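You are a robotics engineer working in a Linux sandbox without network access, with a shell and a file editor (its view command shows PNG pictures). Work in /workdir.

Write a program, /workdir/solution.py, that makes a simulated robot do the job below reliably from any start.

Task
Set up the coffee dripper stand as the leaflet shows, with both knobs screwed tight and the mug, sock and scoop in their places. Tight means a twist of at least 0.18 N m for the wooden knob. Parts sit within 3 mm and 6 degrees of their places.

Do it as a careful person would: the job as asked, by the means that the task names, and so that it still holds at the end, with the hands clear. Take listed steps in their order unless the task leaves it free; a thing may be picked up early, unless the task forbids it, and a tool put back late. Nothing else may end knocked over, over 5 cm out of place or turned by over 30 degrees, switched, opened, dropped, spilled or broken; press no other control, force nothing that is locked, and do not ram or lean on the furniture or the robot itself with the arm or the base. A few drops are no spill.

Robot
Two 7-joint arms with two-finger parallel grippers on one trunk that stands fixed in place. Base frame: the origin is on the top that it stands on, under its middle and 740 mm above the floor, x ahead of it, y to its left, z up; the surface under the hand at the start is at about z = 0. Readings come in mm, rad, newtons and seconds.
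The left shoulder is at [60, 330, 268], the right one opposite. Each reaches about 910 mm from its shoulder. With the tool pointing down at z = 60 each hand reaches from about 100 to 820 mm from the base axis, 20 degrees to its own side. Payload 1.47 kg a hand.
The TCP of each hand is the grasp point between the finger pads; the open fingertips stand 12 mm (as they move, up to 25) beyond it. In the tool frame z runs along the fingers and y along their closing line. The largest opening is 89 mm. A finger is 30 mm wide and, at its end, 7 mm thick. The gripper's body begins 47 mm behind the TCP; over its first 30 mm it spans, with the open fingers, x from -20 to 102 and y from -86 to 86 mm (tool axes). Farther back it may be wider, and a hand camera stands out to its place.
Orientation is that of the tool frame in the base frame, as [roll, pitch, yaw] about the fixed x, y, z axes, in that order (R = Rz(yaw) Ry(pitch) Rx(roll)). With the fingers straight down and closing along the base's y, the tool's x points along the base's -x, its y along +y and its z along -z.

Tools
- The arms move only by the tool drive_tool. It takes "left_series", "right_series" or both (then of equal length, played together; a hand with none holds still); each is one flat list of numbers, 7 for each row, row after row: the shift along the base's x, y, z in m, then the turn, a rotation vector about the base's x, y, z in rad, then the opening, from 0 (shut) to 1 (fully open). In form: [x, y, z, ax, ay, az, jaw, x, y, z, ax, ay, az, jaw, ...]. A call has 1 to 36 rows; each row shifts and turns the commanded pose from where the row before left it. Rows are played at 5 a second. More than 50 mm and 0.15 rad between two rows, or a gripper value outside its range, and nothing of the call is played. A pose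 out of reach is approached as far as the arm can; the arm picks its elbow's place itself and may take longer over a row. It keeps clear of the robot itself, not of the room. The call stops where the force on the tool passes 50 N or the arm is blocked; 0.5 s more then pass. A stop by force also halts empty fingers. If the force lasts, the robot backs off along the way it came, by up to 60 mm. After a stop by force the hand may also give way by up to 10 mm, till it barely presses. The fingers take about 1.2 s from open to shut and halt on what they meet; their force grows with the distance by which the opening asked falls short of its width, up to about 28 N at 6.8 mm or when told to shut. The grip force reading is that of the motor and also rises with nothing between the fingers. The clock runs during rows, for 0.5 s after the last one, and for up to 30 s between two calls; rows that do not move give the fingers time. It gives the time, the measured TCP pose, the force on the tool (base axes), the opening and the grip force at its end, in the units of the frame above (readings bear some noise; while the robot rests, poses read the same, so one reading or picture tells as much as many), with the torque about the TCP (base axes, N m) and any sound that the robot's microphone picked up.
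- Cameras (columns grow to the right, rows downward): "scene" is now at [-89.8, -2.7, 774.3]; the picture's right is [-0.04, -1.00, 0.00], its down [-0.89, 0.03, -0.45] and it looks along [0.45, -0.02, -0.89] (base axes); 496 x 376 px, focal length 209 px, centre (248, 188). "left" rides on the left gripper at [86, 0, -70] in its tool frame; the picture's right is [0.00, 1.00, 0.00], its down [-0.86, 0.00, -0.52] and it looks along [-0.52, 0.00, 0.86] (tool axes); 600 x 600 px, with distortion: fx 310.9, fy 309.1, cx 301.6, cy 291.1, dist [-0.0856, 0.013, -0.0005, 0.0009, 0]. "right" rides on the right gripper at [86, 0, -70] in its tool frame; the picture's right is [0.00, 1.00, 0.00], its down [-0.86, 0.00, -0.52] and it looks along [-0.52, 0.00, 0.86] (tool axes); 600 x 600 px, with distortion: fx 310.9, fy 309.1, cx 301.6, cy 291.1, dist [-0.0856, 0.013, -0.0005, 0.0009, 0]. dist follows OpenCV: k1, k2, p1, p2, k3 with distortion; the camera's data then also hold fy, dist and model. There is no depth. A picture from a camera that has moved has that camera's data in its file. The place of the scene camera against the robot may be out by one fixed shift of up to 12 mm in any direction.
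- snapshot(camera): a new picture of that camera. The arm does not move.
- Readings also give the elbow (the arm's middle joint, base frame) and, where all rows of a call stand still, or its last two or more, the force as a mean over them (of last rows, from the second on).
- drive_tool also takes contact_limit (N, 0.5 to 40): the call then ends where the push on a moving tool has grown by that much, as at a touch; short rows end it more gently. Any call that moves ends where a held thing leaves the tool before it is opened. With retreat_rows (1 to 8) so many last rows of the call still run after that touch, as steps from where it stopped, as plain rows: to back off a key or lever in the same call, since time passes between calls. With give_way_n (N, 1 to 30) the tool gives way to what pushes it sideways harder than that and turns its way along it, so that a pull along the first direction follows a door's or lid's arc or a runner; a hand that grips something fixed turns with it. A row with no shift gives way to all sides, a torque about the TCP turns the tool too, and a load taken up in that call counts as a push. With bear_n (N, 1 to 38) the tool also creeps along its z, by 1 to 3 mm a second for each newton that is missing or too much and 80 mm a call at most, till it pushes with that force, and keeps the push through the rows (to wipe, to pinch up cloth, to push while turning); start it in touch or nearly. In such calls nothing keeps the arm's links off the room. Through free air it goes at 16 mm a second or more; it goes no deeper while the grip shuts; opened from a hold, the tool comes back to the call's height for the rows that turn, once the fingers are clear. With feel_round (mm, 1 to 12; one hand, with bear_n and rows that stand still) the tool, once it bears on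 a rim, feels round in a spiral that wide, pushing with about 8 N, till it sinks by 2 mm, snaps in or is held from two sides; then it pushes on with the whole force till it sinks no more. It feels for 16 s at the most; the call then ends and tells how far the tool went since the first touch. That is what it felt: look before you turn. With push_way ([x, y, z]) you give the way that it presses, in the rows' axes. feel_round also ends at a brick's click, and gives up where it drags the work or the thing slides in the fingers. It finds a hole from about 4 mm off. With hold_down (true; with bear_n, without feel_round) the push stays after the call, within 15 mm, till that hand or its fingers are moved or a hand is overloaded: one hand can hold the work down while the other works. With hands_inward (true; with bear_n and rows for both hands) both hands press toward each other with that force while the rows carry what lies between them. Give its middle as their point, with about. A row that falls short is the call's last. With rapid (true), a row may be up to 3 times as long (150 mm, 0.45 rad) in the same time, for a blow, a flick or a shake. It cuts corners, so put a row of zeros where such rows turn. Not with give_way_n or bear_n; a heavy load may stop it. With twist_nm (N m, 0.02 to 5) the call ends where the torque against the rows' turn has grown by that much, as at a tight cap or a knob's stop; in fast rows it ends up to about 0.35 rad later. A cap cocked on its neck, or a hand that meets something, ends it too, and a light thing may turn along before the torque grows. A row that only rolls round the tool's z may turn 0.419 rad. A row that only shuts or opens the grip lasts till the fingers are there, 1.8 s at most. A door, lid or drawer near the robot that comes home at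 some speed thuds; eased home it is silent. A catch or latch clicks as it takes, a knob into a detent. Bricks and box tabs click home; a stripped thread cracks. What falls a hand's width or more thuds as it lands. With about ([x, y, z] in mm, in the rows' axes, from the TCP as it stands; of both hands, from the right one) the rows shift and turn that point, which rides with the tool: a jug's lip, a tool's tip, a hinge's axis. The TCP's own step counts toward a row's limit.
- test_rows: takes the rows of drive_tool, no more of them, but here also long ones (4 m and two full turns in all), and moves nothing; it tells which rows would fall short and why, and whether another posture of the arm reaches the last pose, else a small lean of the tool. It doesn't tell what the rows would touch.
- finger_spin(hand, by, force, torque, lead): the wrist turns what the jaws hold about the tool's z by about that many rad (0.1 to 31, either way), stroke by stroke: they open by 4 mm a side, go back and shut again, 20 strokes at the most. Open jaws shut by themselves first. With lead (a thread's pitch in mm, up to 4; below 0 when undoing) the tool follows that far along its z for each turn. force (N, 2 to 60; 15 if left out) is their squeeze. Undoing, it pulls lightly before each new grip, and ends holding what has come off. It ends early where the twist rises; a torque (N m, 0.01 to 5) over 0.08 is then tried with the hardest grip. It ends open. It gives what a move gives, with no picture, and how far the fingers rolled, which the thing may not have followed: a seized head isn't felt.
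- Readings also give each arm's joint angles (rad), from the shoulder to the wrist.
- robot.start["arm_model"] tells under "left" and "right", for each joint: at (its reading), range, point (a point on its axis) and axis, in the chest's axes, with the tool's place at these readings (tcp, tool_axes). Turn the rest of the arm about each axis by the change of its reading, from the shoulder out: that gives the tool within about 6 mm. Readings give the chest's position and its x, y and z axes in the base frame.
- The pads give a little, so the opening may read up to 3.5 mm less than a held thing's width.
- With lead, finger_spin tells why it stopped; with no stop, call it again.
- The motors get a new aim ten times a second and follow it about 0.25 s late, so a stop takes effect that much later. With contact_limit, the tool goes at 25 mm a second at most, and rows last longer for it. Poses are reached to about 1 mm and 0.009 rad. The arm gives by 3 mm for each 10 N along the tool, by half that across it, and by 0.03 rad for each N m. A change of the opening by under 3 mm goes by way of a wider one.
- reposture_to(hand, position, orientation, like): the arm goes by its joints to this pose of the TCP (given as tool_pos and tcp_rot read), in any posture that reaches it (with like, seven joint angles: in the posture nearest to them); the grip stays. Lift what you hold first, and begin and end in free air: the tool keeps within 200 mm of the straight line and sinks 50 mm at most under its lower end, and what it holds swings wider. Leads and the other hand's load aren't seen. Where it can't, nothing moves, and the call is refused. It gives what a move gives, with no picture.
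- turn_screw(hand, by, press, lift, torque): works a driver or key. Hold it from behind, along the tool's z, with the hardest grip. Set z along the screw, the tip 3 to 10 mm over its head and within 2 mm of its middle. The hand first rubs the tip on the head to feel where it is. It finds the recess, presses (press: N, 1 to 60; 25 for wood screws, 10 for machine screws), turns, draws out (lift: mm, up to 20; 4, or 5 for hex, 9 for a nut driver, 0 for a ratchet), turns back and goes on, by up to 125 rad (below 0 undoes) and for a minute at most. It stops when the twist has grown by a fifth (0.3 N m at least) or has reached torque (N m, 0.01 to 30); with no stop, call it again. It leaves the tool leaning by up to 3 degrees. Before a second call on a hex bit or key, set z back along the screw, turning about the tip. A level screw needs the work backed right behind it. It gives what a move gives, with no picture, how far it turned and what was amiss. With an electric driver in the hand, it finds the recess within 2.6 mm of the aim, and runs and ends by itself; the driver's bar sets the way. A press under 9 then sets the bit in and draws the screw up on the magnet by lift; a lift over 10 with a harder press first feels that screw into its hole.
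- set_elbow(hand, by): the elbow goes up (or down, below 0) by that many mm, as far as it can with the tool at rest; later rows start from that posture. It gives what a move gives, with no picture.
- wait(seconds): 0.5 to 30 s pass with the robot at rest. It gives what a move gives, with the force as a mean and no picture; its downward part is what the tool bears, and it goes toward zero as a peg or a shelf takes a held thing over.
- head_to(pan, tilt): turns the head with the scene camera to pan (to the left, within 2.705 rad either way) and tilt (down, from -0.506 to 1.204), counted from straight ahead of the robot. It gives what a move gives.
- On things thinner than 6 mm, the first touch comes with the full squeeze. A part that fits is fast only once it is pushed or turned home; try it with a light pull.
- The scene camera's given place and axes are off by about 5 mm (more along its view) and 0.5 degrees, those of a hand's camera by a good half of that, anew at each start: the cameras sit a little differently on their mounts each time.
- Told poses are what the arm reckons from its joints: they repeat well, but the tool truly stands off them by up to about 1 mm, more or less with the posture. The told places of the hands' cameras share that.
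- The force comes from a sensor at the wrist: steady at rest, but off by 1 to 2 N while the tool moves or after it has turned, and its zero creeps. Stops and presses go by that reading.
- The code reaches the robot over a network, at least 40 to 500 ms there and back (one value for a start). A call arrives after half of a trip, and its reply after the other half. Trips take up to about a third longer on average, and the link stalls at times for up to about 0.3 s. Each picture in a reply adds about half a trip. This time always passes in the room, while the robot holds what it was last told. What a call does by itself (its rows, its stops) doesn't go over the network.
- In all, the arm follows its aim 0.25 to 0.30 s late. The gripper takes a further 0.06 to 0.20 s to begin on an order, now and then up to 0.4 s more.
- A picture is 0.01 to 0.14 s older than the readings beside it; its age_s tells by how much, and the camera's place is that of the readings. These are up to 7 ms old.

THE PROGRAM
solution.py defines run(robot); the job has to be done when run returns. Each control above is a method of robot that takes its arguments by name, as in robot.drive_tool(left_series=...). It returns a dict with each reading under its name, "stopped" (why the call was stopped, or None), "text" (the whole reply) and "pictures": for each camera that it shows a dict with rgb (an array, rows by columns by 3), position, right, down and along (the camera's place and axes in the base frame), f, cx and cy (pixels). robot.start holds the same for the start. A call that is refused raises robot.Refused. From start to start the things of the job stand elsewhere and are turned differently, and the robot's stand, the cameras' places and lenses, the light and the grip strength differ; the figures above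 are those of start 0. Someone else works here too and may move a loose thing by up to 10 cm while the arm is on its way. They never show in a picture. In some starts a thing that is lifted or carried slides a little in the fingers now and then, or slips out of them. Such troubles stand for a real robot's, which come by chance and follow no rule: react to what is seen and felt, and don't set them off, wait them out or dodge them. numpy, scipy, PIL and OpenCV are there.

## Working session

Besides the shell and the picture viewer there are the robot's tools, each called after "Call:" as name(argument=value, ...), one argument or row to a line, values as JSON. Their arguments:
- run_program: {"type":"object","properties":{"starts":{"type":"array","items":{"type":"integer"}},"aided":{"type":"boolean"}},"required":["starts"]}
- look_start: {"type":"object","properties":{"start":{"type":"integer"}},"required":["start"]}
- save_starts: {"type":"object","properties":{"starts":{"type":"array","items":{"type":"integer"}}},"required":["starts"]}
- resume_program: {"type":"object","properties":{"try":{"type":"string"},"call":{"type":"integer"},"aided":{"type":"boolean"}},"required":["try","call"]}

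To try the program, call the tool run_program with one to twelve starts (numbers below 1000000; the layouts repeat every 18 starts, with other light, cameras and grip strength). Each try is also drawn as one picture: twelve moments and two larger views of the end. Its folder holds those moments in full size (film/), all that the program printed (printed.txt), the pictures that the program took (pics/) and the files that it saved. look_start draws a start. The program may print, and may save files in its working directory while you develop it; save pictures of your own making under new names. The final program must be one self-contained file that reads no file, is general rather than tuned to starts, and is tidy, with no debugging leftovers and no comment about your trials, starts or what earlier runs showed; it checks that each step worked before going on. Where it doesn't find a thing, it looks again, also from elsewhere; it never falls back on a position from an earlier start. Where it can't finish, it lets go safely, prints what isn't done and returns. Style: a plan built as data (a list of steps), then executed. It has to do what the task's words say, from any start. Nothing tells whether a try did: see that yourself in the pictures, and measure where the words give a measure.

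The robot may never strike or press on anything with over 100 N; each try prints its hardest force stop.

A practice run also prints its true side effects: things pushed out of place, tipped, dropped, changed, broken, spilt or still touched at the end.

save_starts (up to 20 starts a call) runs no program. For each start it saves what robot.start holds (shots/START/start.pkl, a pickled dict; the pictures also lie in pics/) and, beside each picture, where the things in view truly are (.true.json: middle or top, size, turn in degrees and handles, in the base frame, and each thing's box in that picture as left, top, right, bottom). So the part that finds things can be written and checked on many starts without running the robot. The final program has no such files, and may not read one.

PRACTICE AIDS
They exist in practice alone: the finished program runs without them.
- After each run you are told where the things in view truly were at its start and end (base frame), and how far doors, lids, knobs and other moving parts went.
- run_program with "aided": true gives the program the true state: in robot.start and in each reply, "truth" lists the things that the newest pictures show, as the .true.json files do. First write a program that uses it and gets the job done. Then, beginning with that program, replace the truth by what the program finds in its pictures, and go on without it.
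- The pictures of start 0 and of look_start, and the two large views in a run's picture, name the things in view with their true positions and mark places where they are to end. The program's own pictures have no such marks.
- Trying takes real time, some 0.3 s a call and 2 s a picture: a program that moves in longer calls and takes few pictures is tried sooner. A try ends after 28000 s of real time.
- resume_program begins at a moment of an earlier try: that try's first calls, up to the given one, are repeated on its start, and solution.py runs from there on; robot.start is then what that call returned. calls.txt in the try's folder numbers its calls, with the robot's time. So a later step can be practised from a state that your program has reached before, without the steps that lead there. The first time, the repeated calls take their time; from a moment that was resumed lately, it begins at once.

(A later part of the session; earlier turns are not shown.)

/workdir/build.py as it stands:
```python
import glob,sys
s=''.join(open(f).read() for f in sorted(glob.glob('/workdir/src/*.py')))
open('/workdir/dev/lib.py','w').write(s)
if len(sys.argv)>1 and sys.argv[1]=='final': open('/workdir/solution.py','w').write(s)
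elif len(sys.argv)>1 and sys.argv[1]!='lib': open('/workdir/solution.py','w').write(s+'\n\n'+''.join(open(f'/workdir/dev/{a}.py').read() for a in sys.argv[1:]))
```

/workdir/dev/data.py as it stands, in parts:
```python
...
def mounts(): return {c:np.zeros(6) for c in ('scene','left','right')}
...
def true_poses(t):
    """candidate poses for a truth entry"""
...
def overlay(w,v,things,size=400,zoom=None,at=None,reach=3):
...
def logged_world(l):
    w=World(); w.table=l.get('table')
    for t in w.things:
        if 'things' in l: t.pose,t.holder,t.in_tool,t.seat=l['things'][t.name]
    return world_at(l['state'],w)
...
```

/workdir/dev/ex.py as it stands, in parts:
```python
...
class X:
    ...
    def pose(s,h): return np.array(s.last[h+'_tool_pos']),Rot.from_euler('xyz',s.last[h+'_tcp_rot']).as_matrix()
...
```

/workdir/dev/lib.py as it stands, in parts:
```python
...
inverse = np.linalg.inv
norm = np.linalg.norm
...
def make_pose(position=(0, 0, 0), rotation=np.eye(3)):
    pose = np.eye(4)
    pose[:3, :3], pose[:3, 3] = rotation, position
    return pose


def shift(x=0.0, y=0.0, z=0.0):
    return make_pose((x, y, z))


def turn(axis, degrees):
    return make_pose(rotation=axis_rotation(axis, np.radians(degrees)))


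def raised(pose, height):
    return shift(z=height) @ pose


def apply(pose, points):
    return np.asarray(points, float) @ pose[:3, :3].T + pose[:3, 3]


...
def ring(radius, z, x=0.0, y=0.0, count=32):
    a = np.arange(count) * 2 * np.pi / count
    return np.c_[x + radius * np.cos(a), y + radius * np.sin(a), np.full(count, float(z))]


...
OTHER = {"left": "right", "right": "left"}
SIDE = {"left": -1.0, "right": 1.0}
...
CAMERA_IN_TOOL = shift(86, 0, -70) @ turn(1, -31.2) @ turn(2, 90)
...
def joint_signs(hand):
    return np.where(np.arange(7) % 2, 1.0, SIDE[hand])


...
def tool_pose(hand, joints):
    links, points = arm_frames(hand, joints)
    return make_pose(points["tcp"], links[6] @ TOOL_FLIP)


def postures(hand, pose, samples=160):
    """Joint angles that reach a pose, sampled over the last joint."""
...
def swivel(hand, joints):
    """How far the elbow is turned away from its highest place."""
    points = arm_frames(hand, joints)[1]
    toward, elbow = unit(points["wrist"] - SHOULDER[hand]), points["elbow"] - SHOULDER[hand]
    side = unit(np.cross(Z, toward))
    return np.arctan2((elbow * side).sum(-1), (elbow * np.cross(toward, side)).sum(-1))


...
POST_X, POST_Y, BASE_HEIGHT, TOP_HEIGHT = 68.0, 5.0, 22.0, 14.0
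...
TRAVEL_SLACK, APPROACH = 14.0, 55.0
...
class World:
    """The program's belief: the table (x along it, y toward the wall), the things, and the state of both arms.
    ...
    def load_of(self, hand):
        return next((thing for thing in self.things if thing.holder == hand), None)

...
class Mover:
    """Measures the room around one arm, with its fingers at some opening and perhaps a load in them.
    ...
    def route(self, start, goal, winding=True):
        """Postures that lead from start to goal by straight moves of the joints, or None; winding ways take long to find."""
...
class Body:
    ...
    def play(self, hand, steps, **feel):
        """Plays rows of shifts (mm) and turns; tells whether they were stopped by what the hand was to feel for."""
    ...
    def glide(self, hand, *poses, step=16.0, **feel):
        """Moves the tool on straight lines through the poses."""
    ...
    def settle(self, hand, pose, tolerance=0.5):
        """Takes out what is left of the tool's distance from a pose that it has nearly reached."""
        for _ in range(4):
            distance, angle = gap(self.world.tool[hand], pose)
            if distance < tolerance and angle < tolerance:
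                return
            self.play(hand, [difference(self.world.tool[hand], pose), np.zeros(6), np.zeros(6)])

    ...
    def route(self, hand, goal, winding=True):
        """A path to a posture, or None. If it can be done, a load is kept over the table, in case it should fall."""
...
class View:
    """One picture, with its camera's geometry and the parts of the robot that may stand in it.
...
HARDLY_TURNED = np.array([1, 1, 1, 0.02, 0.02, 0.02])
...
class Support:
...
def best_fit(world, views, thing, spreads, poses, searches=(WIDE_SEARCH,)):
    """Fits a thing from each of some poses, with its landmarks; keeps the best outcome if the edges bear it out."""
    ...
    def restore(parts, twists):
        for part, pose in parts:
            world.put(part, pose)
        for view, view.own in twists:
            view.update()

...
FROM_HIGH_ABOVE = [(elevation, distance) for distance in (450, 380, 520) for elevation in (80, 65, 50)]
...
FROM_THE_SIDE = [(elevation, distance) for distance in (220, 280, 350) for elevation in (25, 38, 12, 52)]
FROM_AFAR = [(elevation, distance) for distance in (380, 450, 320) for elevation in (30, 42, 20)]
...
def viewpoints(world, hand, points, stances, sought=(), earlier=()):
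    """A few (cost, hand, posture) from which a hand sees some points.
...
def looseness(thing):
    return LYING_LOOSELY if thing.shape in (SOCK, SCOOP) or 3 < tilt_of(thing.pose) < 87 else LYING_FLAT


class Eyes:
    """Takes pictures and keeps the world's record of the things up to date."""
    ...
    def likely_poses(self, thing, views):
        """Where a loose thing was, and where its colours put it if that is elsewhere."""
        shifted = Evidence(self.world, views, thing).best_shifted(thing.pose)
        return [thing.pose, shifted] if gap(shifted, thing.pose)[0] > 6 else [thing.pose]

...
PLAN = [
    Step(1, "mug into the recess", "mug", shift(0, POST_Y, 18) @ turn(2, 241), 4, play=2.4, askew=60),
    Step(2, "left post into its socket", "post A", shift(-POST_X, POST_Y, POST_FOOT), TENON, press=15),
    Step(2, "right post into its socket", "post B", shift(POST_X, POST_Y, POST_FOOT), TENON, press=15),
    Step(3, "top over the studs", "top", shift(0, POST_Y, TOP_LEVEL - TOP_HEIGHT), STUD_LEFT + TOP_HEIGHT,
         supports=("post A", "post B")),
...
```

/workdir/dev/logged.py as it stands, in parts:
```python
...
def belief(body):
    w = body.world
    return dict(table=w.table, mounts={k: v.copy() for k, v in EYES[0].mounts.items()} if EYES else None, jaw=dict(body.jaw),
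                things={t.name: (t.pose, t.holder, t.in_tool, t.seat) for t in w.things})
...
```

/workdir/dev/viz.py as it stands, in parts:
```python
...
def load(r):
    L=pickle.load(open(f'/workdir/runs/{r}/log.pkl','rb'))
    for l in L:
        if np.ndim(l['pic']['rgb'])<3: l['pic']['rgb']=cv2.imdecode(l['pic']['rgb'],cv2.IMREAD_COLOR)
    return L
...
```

```bash
cd /workdir; cat dev/r_resume.py; cat dev/data.py | head -70; cat > dev/r_top.py <<'E'
import os
def run(robot):
    clock = robot.start['clock']
    for name, call in (('033_start203', 230), ('033_start206', 270)):
        b = pickle.load(open(f'/workdir/runs/{name}/belief.pkl', 'rb'))[call]
        if abs(b['state']['clock'] - clock) < 3: break
    w, body, eyes = restore(robot, b, call)
    top = w['top']; hand = top.holder; top.width = w.opening[hand]; start = w.tool[hand]; pose0 = top.pose
    print(name, hand, 'tcp in top', apply(inverse(top.pose), start[:3, 3]))
    def truth():
        r = body.call('snapshot', camera=OTHER[hand]); r2 = body.call('snapshot', camera=hand)
        print('   truth', {(t['name'], tuple(t['centre']), t['yaw'], t['tilt']) for t in r['truth'] + r2['truth'] if t['name'] in ('dripper top', 'dripper post')})
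    truth()
    for limit in (0.8, 1.2, 1.6):
        res = []
        for k in range(4):
            body.glide(hand, raised(start, 12))
            stop = body.glide(hand, raised(start, 1), step=0.8, contact_limit=limit)
            res.append(round(w.tool[hand][2, 3] - start[2, 3], 1))
        print('free', limit, res)
    side = 1 if apply(inverse(top.pose), start[:3, 3])[0] >= 0 else -1
    hinge = pose0 @ shift(side * POST_X)
    off = hinge @ turn(2, 2.0) @ inverse(hinge) @ start
    body.glide(hand, raised(off, 2)); body.settle(hand, raised(off, 2))
    for limit in (1.2, 1.2, 1.6):
        stop = body.glide(hand, raised(off, -12), step=0.8, contact_limit=limit)
        print('blocked', limit, stop, round(w.tool[hand][2, 3] - start[2, 3], 1), body.readings[hand + '_force'])
        body.glide(hand, raised(off, 2)); body.settle(hand, raised(off, 2))
    truth()
    for k in range(9):
        body.play(hand, [np.r_[0, 0, -1.5, 0, 0, 0]] + [np.zeros(6)] * 4)
        print('step', round(w.tool[hand][2, 3] - start[2, 3], 1), body.readings[hand + '_force'], body.readings[hand + '_torque'])
    truth()
    body.glide(hand, raised(off, 8)); truth()
E
python3 build.py logged r_top
```

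```text
def resumed(robot, folder, call, steps):
    B = pickle.load(open(f'/workdir/runs/{folder}/belief.pkl', 'rb')); b = B[call]
    robot.start = {**b['state'], **robot.start}
    k = Worker(robot); w = k.world; w.table = b['table']; CALLS[0] = call
    for t in w.things:
        t.pose, t.holder, t.in_tool, t.seat = b['things'][t.name]
        t.width = t.holder and w.opening[t.holder]
    w.shaken = True; k.eyes.mounts.update(b['mounts']); k.body.jaw = dict(b['jaw'])
    k.done = {s for s in PLAN if w[s.part].seat is not None and s.part not in steps}; k.tight = {w[s.part] for s in k.done if s.twist}
    try:
        for s in PLAN:
            if s.part in steps: k.carry_out(s)
    except Exception: traceback.print_exc()
    verdict(); save_log()
import sys,glob,json; sys.path.insert(0,'/workdir/dev')
from viz import *
from lib import *
np.set_printoptions(precision=2,suppress=True,linewidth=170)
def truths(layout):
    T={}
    items=[t for c in ['scene','left','right'] for t in json.load(open(f'/workdir/shots/{layout}/pics/000_{c}.true.json'))['things']]
    for f in glob.glob('/workdir/runs/0[01][09]_start*/log.pkl'):
        if int(f.split('start')[1].split('/')[0])%18==layout and f.split('/')[3][:3] in('009','010'):
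            for l in pickle.load(open(f,'rb')): items+=l['truth'] or []
    for t in items: T[(t['name'],round(t['centre'][0]/8),round(t['centre'][1]/8))]=t
    out=[]
    for t in T.values():
        if not any(o['name']==t['name'] and norm(np.subtract(o['centre'],t['centre']))<5 for o in out): out.append(t)
    return out
if __name__=='__main__':
    A={l:truths(l) for l in range(18)}
    pickle.dump(A,open('/workdir/dev/truth.pkl','wb'))
    for l in A: print(l,len(A[l]),[(t['name'],t['centre'],t['yaw']) for t in A[l] if t['name'] in('leaflet','clay beaker','scoop block')])
TRUTH=pickle.load(open('/workdir/dev/truth.pkl','rb'))
class FakeRobot:
    def __init__(s,st): s.start=st
def world_at(state,w=None):
    w=w or World(); Body(FakeRobot(state),w); return w
def mounts(): return {c:np.zeros(6) for c in ('scene','left','right')}
def views_of(run,sel=None,M=None):
    M=M or mounts(); out=[]
    for i,l in enumerate(load(run)):
        if sel and not sel(i,l): continue
        out.append(View(l['cam'],l['pic'],world_at(l['state']),M[l['cam']]))
    return out
PANS=sorted([f.split('/')[3] for f in glob.glob('/workdir/runs/009_*/log.pkl')+glob.glob('/workdir/runs/010_*/log.pkl')])
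def layout(r): return int(r.split('start')[1])%18
NAMES={'dripper base':BASE,'dripper post':POST,'dripper top':TOP,'enamel mug':MUG,'cotton coffee sock':SOCK,'coffee scoop':SCOOP,'wooden knob':KNOB,'scoop block':BLOCK,'leaflet':LEAFLET,'clay beaker':BEAKER}
def true_poses(t):
    """candidate poses for a truth entry"""
    s=NAMES[t['name']]; c=np.array(t['centre']); yaw=t['yaw']; tilt=t['tilt']
    if s is POST and tilt>45: Rs=[turn(2,yaw+90-heading(s.rests[0][:3,2]))@s.rests[0]]
    elif s is SCOOP and tilt>45: Rs=[turn(2,yaw)@turn(0,tilt)]
    elif s is SOCK and tilt>45:
        Rs=[turn(2,yaw-heading(r[:3,0]))@r for r in s.rests[:2]]
    else: Rs=[turn(2,yaw)]
    cen=s.centre if s is not LEAFLET else np.array([0,0,133.])
    return [make_pose(c-R[:3,:3]@cen,R[:3,:3]) for R in Rs]
def true_world(truth,table=None):
    w=World(); w.table=table
    for t in truth:
        s=NAMES[t['name']]; th=next((x for x in w.things if x.shape is s and x.pose is None),None)
        if th: th.pose=true_poses(t)[0]
    return w
def overlay(w,v,things,size=400,zoom=None,at=None,reach=3):
    pts=[];
    for th in things:
        l,o,c=outline(w,v,th); pts.append(v.project(apply(v.pose_of(th),l)))
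    allp=np.concatenate(pts)
    if not len(allp): return np.zeros((size,size,3),np.uint8)
    lo,hi=allp.min(0)-10,allp.max(0)+10; c=(lo+hi)/2 if at is None else v.project(np.array(at,float)); k=zoom or size/max(hi-lo)
    A=np.array([[k,0,size/2-k*c[0]],[0,k,size/2-k*c[1]]])
    g=np.clip(v.rgb*min(3,110/np.median(v.rgb)),0,255).astype(np.uint8)
    im=cv2.warpAffine(g,A,(size,size),flags=cv2.INTER_CUBIC)
    for p in allp: cv2.circle(im,tuple(((A@np.r_[p,1])*16).astype(int)),12,(0,255,0),-1,cv2.LINE_AA,4)
    return im
def logged_world(l):
    w=World(); w.table=l.get('table')
    for t in w.things:
        if 'things' in l: t.pose,t.holder,t.in_tool,t.seat=l['things'][t.name]
    return world_at(l['state'],w)
def logged_views(L,idx,M=None,table=None):
    M=M or mounts(); out=[]
    for i in idx:
```

Call:
resume_program(
  try="033_start203",
  call=230,
  aided=true,
)

```text
start 203: the program crashed; ended at 505 s after 1 calls; force stops 0; side effects: ch top is still touched; picture: runs/035_start203/film.png
truly, at the start (base frame, mm): dripper base middle [189.0, 184.0, 11.0], turned 144.0 degrees; dripper post middle [161.0, -39.0, 10.0], turned 57.0 degrees; dripper post middle [140.0, -119.0, 10.0], turned 45.0 degrees; dripper top middle [464.0, 101.0, 7.0], turned 57.0 degrees; enamel mug middle [267.0, 8.0, 33.0], turned -65.0 degrees; cotton coffee sock middle [-13.0, -171.0, 60.0], turned -2.0 degrees; coffee scoop middle [725.0, 314.0, 9.0], turned -7.0 degrees; wooden knob middle [546.0, 345.0, 13.0], turned 98.0 degrees; wooden knob middle [604.0, 180.0, 13.0], turned 81.0 degrees; leaflet middle [373.0, 477.0, 133.0], turned 27.0 degrees; scoop block middle [608.0, 283.0, 13.0], turned 45.0 degrees
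truly, at the end (base frame, mm): dripper base middle [173.0, 152.0, 11.0], turned 67.0 degrees; dripper post middle [194.0, 217.0, 118.0], turned 67.0 degrees; dripper post middle [142.0, 91.0, 118.0], turned 67.0 degrees; dripper top middle [167.0, 155.0, 214.0], turned -113.0 degrees; enamel mug middle [175.0, 145.0, 51.0], turned -51.0 degrees; cotton coffee sock middle [-13.0, -171.0, 60.0], turned -2.0 degrees; coffee scoop middle [725.0, 314.0, 9.0], turned -7.0 degrees; wooden knob middle [546.0, 345.0, 13.0], turned 98.0 degrees; wooden knob middle [604.0, 180.0, 13.0], turned 81.0 degrees; leaflet middle [373.0, 477.0, 133.0], turned 27.0 degrees; clay beaker middle [-12.0, -142.0, 46.0], turned 6.0 degrees
truly, parts that move: inner terrace door slides from 0 (shut) to 2200 (open) mm: 1150 at the start, 1150 to 1150 on the way, 1150 at the end; middle terrace door slides from 0 (shut) to 1120 (open) mm: 0 at the start, 0 to 0 on the way, 0 at the end
033_start206 left tcp in top [-1.85 37.51 33.23]
Traceback (most recent call last):
  File "solution.py", line 2811, in run
    truth()
    ~~~~~^^
  File "solution.py", line 2809, in truth
    r = body.call('snapshot', camera=OTHER[hand]); r2 = body.call('snapshot', camera=hand)
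  File "solution.py", line 2780, in _counted
    reply = _call(self, control, **arguments)
  File "solution.py", line 974, in call
    raise Trouble(f"the {load.name} slipped out of the fingers")
<run_path>.Trouble: the top slipped out of the fingers
```

Call:
resume_program(
  try="033_start206",
  call=270,
  aided=true,
)

```text
start 206: the program crashed; ended at 694 s after 26 calls; force stops 0; side effects: none; picture: runs/036_start206/film.png
truly, at the start (base frame, mm): dripper base middle [268.0, 51.0, 11.0], turned 117.0 degrees; dripper post middle [205.0, -87.0, 10.0], turned 54.0 degrees; dripper post middle [139.0, -118.0, 10.0], turned 49.0 degrees; dripper top middle [410.0, 343.0, 7.0], turned 137.0 degrees; enamel mug middle [108.0, -205.0, 33.0], turned 159.0 degrees; cotton coffee sock middle [-37.0, -139.0, 60.0], turned 73.0 degrees; coffee scoop middle [520.0, 403.0, 9.0], turned 13.0 degrees; wooden knob middle [502.0, 195.0, 13.0], turned 53.0 degrees; wooden knob middle [440.0, 167.0, 13.0], turned -81.0 degrees; scoop block middle [608.0, 283.0, 13.0], turned 45.0 degrees; leaflet middle [292.0, 571.0, 133.0], turned 43.0 degrees
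truly, at the end (base frame, mm): dripper base middle [268.0, 51.0, 11.0], turned 117.0 degrees; dripper post middle [294.0, -13.0, 118.0], turned 117.0 degrees; dripper post middle [233.0, 109.0, 118.0], turned 117.0 degrees; dripper top middle [262.0, 45.0, 226.0], turned 118.0 degrees; enamel mug middle [272.0, 48.0, 51.0], turned -1.0 degrees; cotton coffee sock middle [-37.0, -139.0, 60.0], turned 73.0 degrees; coffee scoop middle [520.0, 403.0, 9.0], turned 13.0 degrees; wooden knob middle [502.0, 195.0, 13.0], turned 53.0 degrees; wooden knob middle [440.0, 167.0, 13.0], turned -81.0 degrees; clay beaker middle [-65.0, -130.0, 46.0], turned 81.0 degrees
033_start206 left tcp in top [-1.85 37.51 33.23]
   truth {('dripper post', (232.0, 109.0, 118.0), 117.0, 0), ('dripper top', (262.0, 49.0, 241.0), 118.0, 0), ('dripper post', (294.0, -12.0, 118.0), 117.0, 0)}
free 0.8 [np.float64(0.6), np.float64(0.9), np.float64(0.4), np.float64(0.5)]
free 1.2 [np.float64(0.8), np.float64(0.5), np.float64(0.3), np.float64(0.9)]
Traceback (most recent call last):
  File "solution.py", line 2816, in run
    stop = body.glide(hand, raised(start, 1), step=0.8, contact_limit=limit)
  File "solution.py", line 1002, in glide
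    return self.play(hand, steps, **feel)
           ~~~~~~~~~^^^^^^^^^^^^^^^^^^^^^
  File "solution.py", line 988, in play
    stopped = self.call("drive_tool", **{hand + "_series": np.ravel(rows).tolist()}, **feel)["stopped"]
              ~~~~~~~~~^^^^^^^^^^^^^^^^^^^^^^^^^^^^^^^^^^^^^^^^^^^^^^^^^^^^^^^^^^^^^^^^^^^^^
  File "solution.py", line 2780, in _counted
    reply = _call(self, control, **arguments)
  File "solution.py", line 974, in call
    raise Trouble(f"the {load.name} slipped out of the fingers")
<run_path>.Trouble: the top slipped out of the fingers
```

```bash
cd /workdir; python3 - <<'E'
s=open('dev/r_top.py').read()
a=s.index("    for limit in (0.8, 1.2, 1.6):"); b=s.index("    side = 1")
s=s[:a]+s[b:]
s=s.replace("for limit in (1.2, 1.2, 1.6):","for limit in (0.9, 0.9, 1.3):").replace("    truth()\n    side","    side").replace("range(9)","range(7)")
open('dev/r_top.py','w').write(s)
E
python3 build.py logged r_top
```

```text
(no output)
```

Call:
resume_program(
  try="033_start206",
  call=270,
  aided=true,
)

```text
start 206: the program ran to its end; ended at 678 s after 29 calls; force stops 0; side effects: ch top is still touched; picture: runs/037_start206/film.png
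truly, at the start (base frame, mm): dripper base middle [268.0, 51.0, 11.0], turned 117.0 degrees; dripper post middle [205.0, -87.0, 10.0], turned 54.0 degrees; dripper post middle [139.0, -118.0, 10.0], turned 49.0 degrees; dripper top middle [410.0, 343.0, 7.0], turned 137.0 degrees; enamel mug middle [108.0, -205.0, 33.0], turned 159.0 degrees; cotton coffee sock middle [-37.0, -139.0, 60.0], turned 73.0 degrees; coffee scoop middle [520.0, 403.0, 9.0], turned 13.0 degrees; wooden knob middle [502.0, 195.0, 13.0], turned 53.0 degrees; wooden knob middle [440.0, 167.0, 13.0], turned -81.0 degrees; scoop block middle [608.0, 283.0, 13.0], turned 45.0 degrees; leaflet middle [292.0, 571.0, 133.0], turned 43.0 degrees
truly, at the end (base frame, mm): dripper base middle [268.0, 51.0, 11.0], turned 117.0 degrees; dripper post middle [294.0, -12.0, 118.0], turned 117.0 degrees; dripper post middle [232.0, 109.0, 118.0], turned 117.0 degrees; dripper top middle [263.0, 50.0, 249.0], turned 120.0 degrees; enamel mug middle [272.0, 48.0, 51.0], turned -1.0 degrees; cotton coffee sock middle [-37.0, -139.0, 60.0], turned 73.0 degrees; coffee scoop middle [520.0, 403.0, 9.0], turned 13.0 degrees; wooden knob middle [502.0, 195.0, 13.0], turned 53.0 degrees; wooden knob middle [440.0, 167.0, 13.0], turned -81.0 degrees; clay beaker middle [-65.0, -130.0, 46.0], turned 81.0 degrees
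033_start206 left tcp in top [-1.85 37.51 33.23]
blocked 0.9 True -4.9 [0.1, 0.0, -0.8]
blocked 0.9 True -5.4 [-0.3, 0.2, 0.4]
blocked 1.3 True -5.1 [0.1, 0.0, 0.4]
   truth {('dripper top', (264.0, 50.0, 243.0), 120.0, 0), ('dripper post', (232.0, 109.0, 118.0), 117.0, 0), ('dripper post', (294.0, -12.0, 118.0), 117.0, 0)}
step 0.6 [-0.1, -0.2, -0.9] [0.04, -0.04, 0.0]
step -0.9 [-0.3, -0.1, -0.9] [0.04, -0.07, 0.0]
step -2.5 [0.0, 0.0, -0.7] [0.02, -0.03, 0.0]
step -3.7 [-0.2, 0.1, -0.6] [0.01, -0.07, 0.0]
step -5.0 [0.0, -0.1, 0.1] [0.0, -0.04, 0.0]
step -6.0 [-0.3, 0.2, 1.7] [-0.15, -0.07, 0.0]
step -7.7 [-0.4, 0.1, 1.5] [-0.12, -0.1, 0.0]
   truth {('dripper top', (264.0, 49.0, 234.0), 120.0, 2), ('dripper post', (232.0, 109.0, 118.0), 117.0, 0), ('dripper post', (295.0, -12.0, 118.0), 117.0, 0)}
   truth {('dripper top', (263.0, 50.0, 249.0), 120.0, 2), ('dripper post', (232.0, 109.0, 118.0), 117.0, 0), ('dripper post', (294.0, -12.0, 118.0), 117.0, 0)}
```

```bash
cd /workdir; export OMP_NUM_THREADS=1 OPENBLAS_NUM_THREADS=1; python3 build.py lib; cat > /tmp/v.py <<'E'
import sys,time; sys.path.insert(0,'/workdir/dev')
from data import *
cases=[('024_start151',121),('024_start166',152),('028_start172',138),('030_start183',540),('030_start187',124),('030_start191',189),('030_start186',81),('024_start149',201),('030_start185',209),('033_start199',98)]
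for run,call in cases[int(sys.argv[1])::2]:
    L=[l for l in pickle.load(open(f'/workdir/runs/{run}/log.pkl','rb')) if l['call']<=call]; l=L[-1]
    w=logged_world(l); th=next((t for t in w.things if t.holder),None)
    if th is None: print(run,'no load'); continue
    hand=OTHER[th.holder]; st=next(s for s in PLAN if s.part==th.name)
    point=apply(w['base'].pose@st.seat,(0,0,st.depth))
    nearest = sorted(apply(th.pose, th.shape.dots[:60]), key=lambda dot: norm(dot - point))
    points = np.r_[point + ring(14, 2, count=6), nearest[:12:2]]
    print(run,th.name,'held by',th.holder,'at',point.round(),'other tcp',w.tool[hand][:3,3].round(), w.joints[hand].round(1))
    for name,S in (('side',FROM_THE_SIDE),('afar',FROM_AFAR),('high',FROM_HIGH_ABOVE)):
        t=time.time(); O=sorted(viewpoints(w,hand,points,S,[th]),key=lambda o:o[0]); m=Mover(w,hand,w.opening[hand],slack=TRAVEL_SLACK)
        print('   ',name,len(O),[(round(o[0],1), 'd' if m.route(w.joints[hand],o[2],False) else '-') for o in O[:12]],'%.0fs'%(time.time()-t),flush=True)
E
(timeout 150 python3 /tmp/v.py 0 > /tmp/v0.txt 2>&1 &  timeout 150 python3 /tmp/v.py 1 > /tmp/v1.txt 2>&1; wait); cat /tmp/v0.txt /tmp/v1.txt | sed 's/np.float64//g'
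```

```text
024_start151 post A held by left at [149. 153.  22.] other tcp [ 445. -330.  384.] [ 0.  -0.3 -0.   1.9 -0.   1.5  1.5]
    side 12 [((0.8), '-'), ((0.8), '-'), ((0.9), '-'), ((0.9), '-'), ((1.0), '-'), ((1.1), '-'), ((1.1), '-'), ((1.2), '-'), ((1.2), '-'), ((1.3), '-'), ((1.5), '-'), ((2.2), 'd')] 1s
    afar 12 [((0.6), '-'), ((0.6), '-'), ((0.6), '-'), ((0.8), '-'), ((0.8), '-'), ((0.8), '-'), ((0.8), '-'), ((0.9), '-'), ((0.9), '-'), ((1.2), '-'), ((1.3), '-'), ((1.4), '-')] 1s
    high 12 [((0.4), 'd'), ((0.4), 'd'), ((0.4), 'd'), ((0.5), '-'), ((0.7), 'd'), ((1.0), '-'), ((1.1), '-'), ((1.2), '-'), ((1.4), '-'), ((1.5), '-'), ((1.5), '-'), ((2.4), '-')] 1s
028_start172 post A held by left at [320.  11.  22.] other tcp [-279. -452.  515.] [-2.7 -0.2 -0.1  1.4 -0.   1.9 -2. ]
    side 12 [((0.5), '-'), ((0.9), '-'), ((0.9), '-'), ((1.0), '-'), ((1.1), '-'), ((1.1), '-'), ((1.3), '-'), ((1.3), '-'), ((1.5), '-'), ((1.5), '-'), ((1.5), '-'), ((1.6), 'd')] 1s
    afar 12 [((0.2), '-'), ((0.3), '-'), ((0.4), '-'), ((0.5), '-'), ((0.5), 'd'), ((0.6), '-'), ((0.7), 'd'), ((0.7), '-'), ((0.8), '-'), ((0.8), 'd'), ((0.9), '-'), ((1.0), 'd')] 0s
    high 12 [((0.3), '-'), ((0.3), '-'), ((0.3), '-'), ((0.4), '-'), ((0.4), '-'), ((0.5), '-'), ((0.5), '-'), ((0.6), '-'), ((0.6), '-'), ((0.7), '-'), ((1.0), '-'), ((1.0), '-')] 0s
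030_start187 post A held by left at [152. 156.  22.] other tcp [ 444. -330.  384.] [-0.  -0.3  0.   1.9  0.   1.5  0.7]
    side 12 [((0.5), 'd'), ((0.8), 'd'), ((0.8), '-'), ((0.8), '-'), ((0.9), 'd'), ((0.9), '-'), ((1.0), '-'), ((1.0), '-'), ((1.1), 'd'), ((1.1), '-'), ((1.2), '-'), ((2.7), '-')] 1s
    afar 12 [((0.2), 'd'), ((0.3), 'd'), ((0.4), 'd'), ((0.5), 'd'), ((0.6), '-'), ((0.6), 'd'), ((0.6), 'd'), ((0.6), '-'), ((0.7), 'd'), ((0.8), '-'), ((0.9), '-'), ((0.9), 'd')] 0s
    high 12 [((0.4), 'd'), ((0.7), '-'), ((0.8), '-'), ((0.8), '-'), ((0.9), '-'), ((0.9), 'd'), ((1.0), '-'), ((1.0), '-'), ((1.2), '-'), ((1.3), '-'), ((1.4), '-'), ((1.5), '-')] 1s
030_start186 mug held by left at [332.  96.  22.] other tcp [-280. -209.  515.] [ 2.8 -0.2  0.   1.4  0.   1.9 -2. ]
    side 12 [((0.4), '-'), ((0.4), '-'), ((0.5), '-'), ((0.5), '-'), ((0.5), '-'), ((0.7), '-'), ((0.8), '-'), ((0.8), '-'), ((1.0), '-'), ((1.0), '-'), ((1.1), '-'), ((1.4), '-')] 1s
    afar 12 [((0.2), '-'), ((0.2), '-'), ((0.3), '-'), ((0.3), '-'), ((0.4), '-'), ((0.4), '-'), ((0.4), '-'), ((0.5), '-'), ((0.5), '-'), ((0.6), '-'), ((0.6), '-'), ((1.0), '-')] 1s
    high 12 [((0.5), '-'), ((0.6), '-'), ((0.7), '-'), ((0.7), '-'), ((1.0), '-'), ((1.0), '-'), ((1.1), '-'), ((1.1), '-'), ((1.1), '-'), ((1.1), '-'), ((1.3), '-'), ((3.3), '-')] 1s
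030_start185 top held by right at [161. 155. 229.] other tcp [444. 330. 384.] [ 0.  -0.3 -0.   1.9 -0.   1.5 -0.7]
    side 12 [((0.3), '-'), ((0.4), 'd'), ((0.4), '-'), ((0.4), '-'), ((0.5), '-'), ((0.6), '-'), ((0.6), '-'), ((0.9), '-'), ((0.9), '-'), ((1.3), 'd'), ((1.7), '-'), ((2.4), '-')] 1s
    afar 12 [((0.4), '-'), ((0.4), '-'), ((0.5), 'd'), ((0.5), '-'), ((0.6), 'd'), ((0.7), '-'), ((0.8), '-'), ((0.9), 'd'), ((0.9), '-'), ((1.0), '-'), ((1.2), '-'), ((1.3), '-')] 1s
    high 12 [((0.6), '-'), ((0.6), '-'), ((0.7), '-'), ((0.7), '-'), ((0.8), '-'), ((0.8), '-'), ((1.0), '-'), ((1.1), '-'), ((1.1), '-'), ((1.1), '-'), ((1.9), '-'), ((2.4), '-')] 1s
024_start166 post B held by left at [311.  92.  22.] other tcp [-302. -458.  384.] [-2.7 -0.3 -0.1  1.9 -0.   1.5 -0.3]
    side 12 [((0.3), 'd'), ((0.3), 'd'), ((0.3), 'd'), ((0.4), 'd'), ((0.4), 'd'), ((0.5), 'd'), ((0.5), 'd'), ((0.6), 'd'), ((0.7), 'd'), ((0.7), 'd'), ((0.9), 'd'), ((1.1), 'd')] 1s
    afar 12 [((0.2), 'd'), ((0.2), 'd'), ((0.3), 'd'), ((0.3), 'd'), ((0.3), 'd'), ((0.4), 'd'), ((0.4), 'd'), ((0.5), 'd'), ((0.5), 'd'), ((0.7), 'd'), ((0.8), 'd'), ((1.0), 'd')] 1s
    high 12 [((0.2), 'd'), ((0.2), 'd'), ((0.3), 'd'), ((0.3), 'd'), ((0.4), 'd'), ((0.5), 'd'), ((0.5), 'd'), ((0.5), 'd'), ((0.5), 'd'), ((0.5), 'd'), ((0.6), 'd'), ((0.8), 'd')] 1s
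030_start183 post A held by left at [378.  54.  22.] other tcp [  -9. -708.  384.] [-1.7 -0.3 -0.   1.9 -0.   1.5  0.6]
    side 12 [((0.3), 'd'), ((0.3), 'd'), ((0.4), 'd'), ((0.5), 'd'), ((0.5), 'd'), ((0.6), 'd'), ((0.7), 'd'), ((0.7), 'd'), ((0.7), 'd'), ((0.8), 'd'), ((1.0), 'd'), ((1.0), 'd')] 1s
    afar 12 [((0.2), 'd'), ((0.2), 'd'), ((0.2), 'd'), ((0.2), 'd'), ((0.2), 'd'), ((0.3), 'd'), ((0.3), 'd'), ((0.3), 'd'), ((0.3), 'd'), ((0.5), 'd'), ((0.5), 'd'), ((0.6), 'd')] 0s
    high 12 [((0.2), 'd'), ((0.3), 'd'), ((0.4), 'd'), ((0.4), 'd'), ((0.4), 'd'), ((0.4), 'd'), ((0.5), 'd'), ((0.5), 'd'), ((0.6), 'd'), ((0.6), 'd'), ((0.7), 'd'), ((0.7), 'd')] 0s
030_start191 no load
024_start149 top held by right at [161. 156. 229.] other tcp [421. 462. 384.] [-0.4 -0.3  0.   1.9  0.   1.5 -0.3]
    side 12 [((0.4), '-'), ((0.4), '-'), ((0.5), '-'), ((0.7), '-'), ((0.9), '-'), ((0.9), '-'), ((0.9), '-'), ((0.9), '-'), ((0.9), '-'), ((1.5), '-'), ((2.3), '-'), ((3.3), '-')] 1s
    afar 12 [((0.2), '-'), ((0.3), '-'), ((0.4), '-'), ((0.4), '-'), ((0.4), '-'), ((0.5), '-'), ((0.5), '-'), ((0.7), '-'), ((1.2), '-'), ((1.4), '-'), ((1.7), '-'), ((1.7), '-')] 1s
    high 12 [((0.9), '-'), ((1.0), '-'), ((1.0), '-'), ((1.1), '-'), ((1.1), '-'), ((1.1), '-'), ((1.6), '-'), ((1.7), '-'), ((2.4), '-'), ((2.6), '-'), ((2.6), '-'), ((3.0), '-')] 1s
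033_start199 mug held by right at [244. 197.  22.] other tcp [-142.  162.  459.] [ 2.4 -0.6  0.   1.9  0.   1.8  1.6]
    side 12 [((0.5), '-'), ((0.5), '-'), ((0.5), '-'), ((0.5), '-'), ((0.5), '-'), ((0.5), '-'), ((0.6), '-'), ((0.7), '-'), ((0.7), '-'), ((0.7), '-'), ((0.8), '-'), ((1.8), '-')] 1s
    afar 12 [((0.2), '-'), ((0.2), '-'), ((0.3), '-'), ((0.3), '-'), ((0.3), 'd'), ((0.4), '-'), ((0.4), '-'), ((0.4), '-'), ((0.5), '-'), ((0.5), 'd'), ((0.7), 'd'), ((0.8), '-')] 1s
    high 12 [((0.4), '-'), ((0.4), '-'), ((0.5), '-'), ((0.5), '-'), ((0.5), 'd'), ((0.6), '-'), ((0.6), '-'), ((0.7), '-'), ((1.0), '-'), ((1.0), '-'), ((1.2), 'd'), ((1.5), '-')] 1s
```

```bash
cd /workdir; export OMP_NUM_THREADS=1 OPENBLAS_NUM_THREADS=1; sed -n 30,74p src/60_views.py; cat runs/034_start1006/pics/162_left.json; grep -n "CAMERA_IN_TOOL =" -A3 src/*.py; grep -n "^class .*Trouble\|^class Trouble" -A2 src/*.py; grep -n "def load" -A8 dev/viz.py; sed -n 70,80p dev/data.py
```

```text
        axes = Rotation.from_matrix(np.c_[picture["right"], picture["down"], picture["along"]]).as_matrix()
        self.told = make_pose(picture["position"], axes)
        self.focal = np.array([picture["f"], picture.get("fy", picture["f"])])
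        self.middle = np.array([picture["cx"], picture["cy"]]) - 0.5
        self.lens = np.array(picture.get("dist", np.zeros(5)), float)
        self.tools = dict(world.tool)
        self.robot = robot_bodies(world, camera)
        self.update()
        self.hidden = self.robot_mask()
        self.tones, self.likeness = self.balanced_tones(world), {}

    def update(self):
        self.pose = self.told @ from_twist(self.mount + self.own)
        self.eye = self.pose[:3, 3]

    def pose_of(self, thing):
        """Where a thing was when the picture was taken."""
        return self.tools[thing.holder] @ thing.in_tool if thing.holder else thing.pose

    def project(self, points):
        """Pixels of points; those behind the camera or far off its axis land far outside the picture."""
        local = (points - self.eye) @ self.pose[:3, :3]
        depth = np.maximum(local[..., 2], 1e-3)
        x, y = local[..., 0] / depth, local[..., 1] / depth
        k1, k2, p1, p2, k3 = self.lens
        r2 = np.minimum(x * x + y * y, 3.0)
        scale = 1 + r2 * (k1 + r2 * (k2 + r2 * k3))
        bent = np.stack([x * scale + 2 * p1 * x * y + p2 * (r2 + 2 * np.minimum(x * x, 3)),
                         y * scale + 2 * p2 * x * y + p1 * (r2 + 2 * np.minimum(y * y, 3))], -1)
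        return np.clip(bent * self.focal + self.middle, -2e4, 2e4)

    def rays(self, pixels):
        """Directions through pixels, scaled to a depth of 1."""
        flat = cv2.undistortPoints(((pixels - self.middle) / self.focal)[:, None], np.eye(3), self.lens)[:, 0]
        return np.c_[flat, np.ones(len(flat))] @ self.pose[:3, :3].T

    def depth(self, points):
        return (points - self.eye) @ self.pose[:3, 2]

    def on_plane(self, pixels, height):
        rays = self.rays(pixels)
        return self.eye + rays * ((height - self.eye[2]) / np.minimum(rays[:, 2], -1e-3))[:, None]

    def frames(self, pixels, border=0):
        return ((pixels >= border) & (pixels <= self.size - 1 - border)).all(-1)
{"position": [202.9, -103.4, 67.9], "right": [-0.6633, -0.7484, 0.0023], "down": [-0.467, 0.4163, 0.78], "along": [-0.5847, 0.5163, -0.6257], "f": 310.9, "cx": 301.6, "cy": 291.1, "fy": 309.1, "dist": [-0.0856, 0.013, -0.0005, 0.0009, 0], "model": "radial", "age_s": 0.021}src/20_arm.py:14:CAMERA_IN_TOOL = shift(86, 0, -70) @ turn(1, -31.2) @ turn(2, 90)
src/20_arm.py-15-
src/20_arm.py-16-# Balls (x, y, z, radius) that cover the right arm, link by link: (joint that carries them, its origin, balls).
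src/20_arm.py-17-LINK_BALLS = (
src/10_geometry.py:21:class Trouble(Exception):
src/10_geometry.py-22-    """An action did not work out; the step it belongs to may try again."""
src/10_geometry.py-23-
--
src/10_geometry.py:25:class Refusal(Trouble):
src/10_geometry.py-26-    """The robot did not accept a call, and nothing moved."""
src/10_geometry.py-27-
--
src/10_geometry.py:29:class Blocked(Trouble):
src/10_geometry.py-30-    """No free way was found for an arm."""
src/10_geometry.py-31-
--
src/10_geometry.py:33:class Lost(Trouble):
src/10_geometry.py-34-    """A thing was looked for everywhere, in vain."""
src/10_geometry.py-35-
33:def load(r):
34-    L=pickle.load(open(f'/workdir/runs/{r}/log.pkl','rb'))
35-    for l in L:
36-        if np.ndim(l['pic']['rgb'])<3: l['pic']['rgb']=cv2.imdecode(l['pic']['rgb'],cv2.IMREAD_COLOR)
37-    return L
38-def beliefs(r): return pickle.load(open(f'/workdir/runs/{r}/belief.pkl','rb'))
    for i in idx:
        w=logged_world(L[i])
        if table is not None: w.table=table
        out.append(View(L[i]['cam'],L[i]['pic'],w,M[L[i]['cam']]))
    return out
class Mock:
    class Refused(Exception): pass
    def __init__(s,state,verbose=False):
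        s.q={h:np.array(state[h+'_joint angles']) for h in HANDS}; s.o={h:state[h+'_opening'] for h in HANDS}; s.v=verbose; s.hops=[]; s.clock=0.; s.width={h:0. for h in HANDS}
        s.start=s.reply()
    def reply(s):
```

```bash
cd /workdir; export OMP_NUM_THREADS=1 OPENBLAS_NUM_THREADS=1; cat > dev/final_views.py <<'E'
from data import *
def pic_of(run,call):
    calls=[int(l.split()[0]) for l in open(f'/workdir/runs/{run}/calls.txt') if 'snapshot' in l]
    files=sorted([f for f in glob.glob(f'/workdir/runs/{run}/pics/*.png') if not f.split('/')[-1].startswith('000')],key=lambda f:int(f.split('/')[-1].split('_')[0]))
    f=files[calls.index(call)]; p=json.load(open(f[:-4]+'.json')); p['rgb']=cv2.imread(f)[...,::-1].copy()
    return f[:-4].split('_')[-1],p
def view_of(w,run,call,opening=40,M=None):
    cam,p=pic_of(run,call)
    axes=Rotation.from_matrix(np.c_[p['right'],p['down'],p['along']]).as_matrix(); tool=make_pose(p['position'],axes)@inverse(CAMERA_IN_TOOL)
    q=postures(cam,tool,60); q=q[np.abs(swivel(cam,q)).argmin()]
    w.tool[cam],w.joints[cam],w.opening[cam]=tool,q,opening
    o=OTHER[cam]
    if w.load_of(o) is None:
        w.joints[o]=np.array([SIDE[o]*1.5,-0.3,0,1.9,0,1.5,0]); w.tool[o]=tool_pose(o,w.joints[o]); w.opening[o]=40
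    return View(cam,p,w,(M or mounts())[cam])
def eyes_of(w):
    e=Eyes.__new__(Eyes); e.world=w; e.mounts=mounts(); return e
E
cat > /tmp/p.py <<'E'
import sys; sys.path.insert(0,'/workdir/dev')
from final_views import *
w=World(); e=eyes_of(w); p=w['post A']; ims=[]
for pair in ((133,136),(146,149),(157,160),(171,174)):
    p.pose=true_poses(dict(name='dripper post',centre=[157,-64,10],yaw=49,tilt=90))[0]
    for c in pair:
        v=view_of(w,'034_start1006',c); before=p.pose
        L=e.likely_poses(p,[v]); out=[]
        for pose in L:
            p.pose=before; s=best_fit(w,[v],p,{p:looseness(p)*HARDLY_TURNED},[pose]); out.append((round(s.share,2),int(s.count),apply(inverse(before),p.pose[:3,3]).round(1)))
        p.pose=before; s=best_fit(w,[v],p,{p:looseness(p)*HARDLY_TURNED},L)
        print(c,len(L),out,'->',apply(inverse(before),p.pose[:3,3]).round(1)); ims.append(overlay(w,v,[p],400,zoom=0.66,at=v.eye+100*v.pose[:3,2]))
cv2.imwrite('/workdir/pics/m.png',np.vstack([np.hstack(ims[i:i+4]) for i in (0,4)])[...,::-1])
E
python3 /tmp/p.py
```

```text
133 1 [(np.float64(0.85), 259, array([-0. ,  1.5, -4.1]))] -> [-0.   1.5 -4.1]
136 2 [(np.float64(0.62), 278, array([-0. ,  0.6,  0.4])), (np.float64(0.88), 176, array([ -0. ,   0.6, -71.9]))] -> [ -0.    0.6 -71.7]
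146 2 [(np.float64(0.95), 268, array([-0. , -0.7,  2.8])), (np.float64(0.95), 268, array([-0. , -0.7,  2.8]))] -> [-0.  -0.7  2.8]
149 2 [(np.float64(0.83), 189, array([-0. , -0.1, -0.2])), (np.float64(0.86), 272, array([-0. , -0.1, 72.8]))] -> [-0.  -0.1 72.8]
157 2 [(np.float64(0.99), 297, array([-0. ,  1.8, -4.1])), (np.float64(0.99), 297, array([-0. ,  1.8, -4.1]))] -> [-0.   1.8 -4.1]
160 2 [(np.float64(0.73), 335, array([-0. ,  0.1,  0.3])), (np.float64(0.87), 235, array([ -0. ,   0.1, -72.1]))] -> [ -0.    0.1 -72. ]
171 2 [(np.float64(0.99), 293, array([ 0. ,  0.5, -0.5])), (np.float64(0.99), 295, array([ 0. ,  0.5, -1.8]))] -> [ 0.   0.5 -0.4]
174 2 [(np.float64(0.74), 338, array([0. , 0.3, 0.2])), (np.float64(0.88), 239, array([  0. ,   0.4, -74.1]))] -> [  0.    0.4 -74.2]
```

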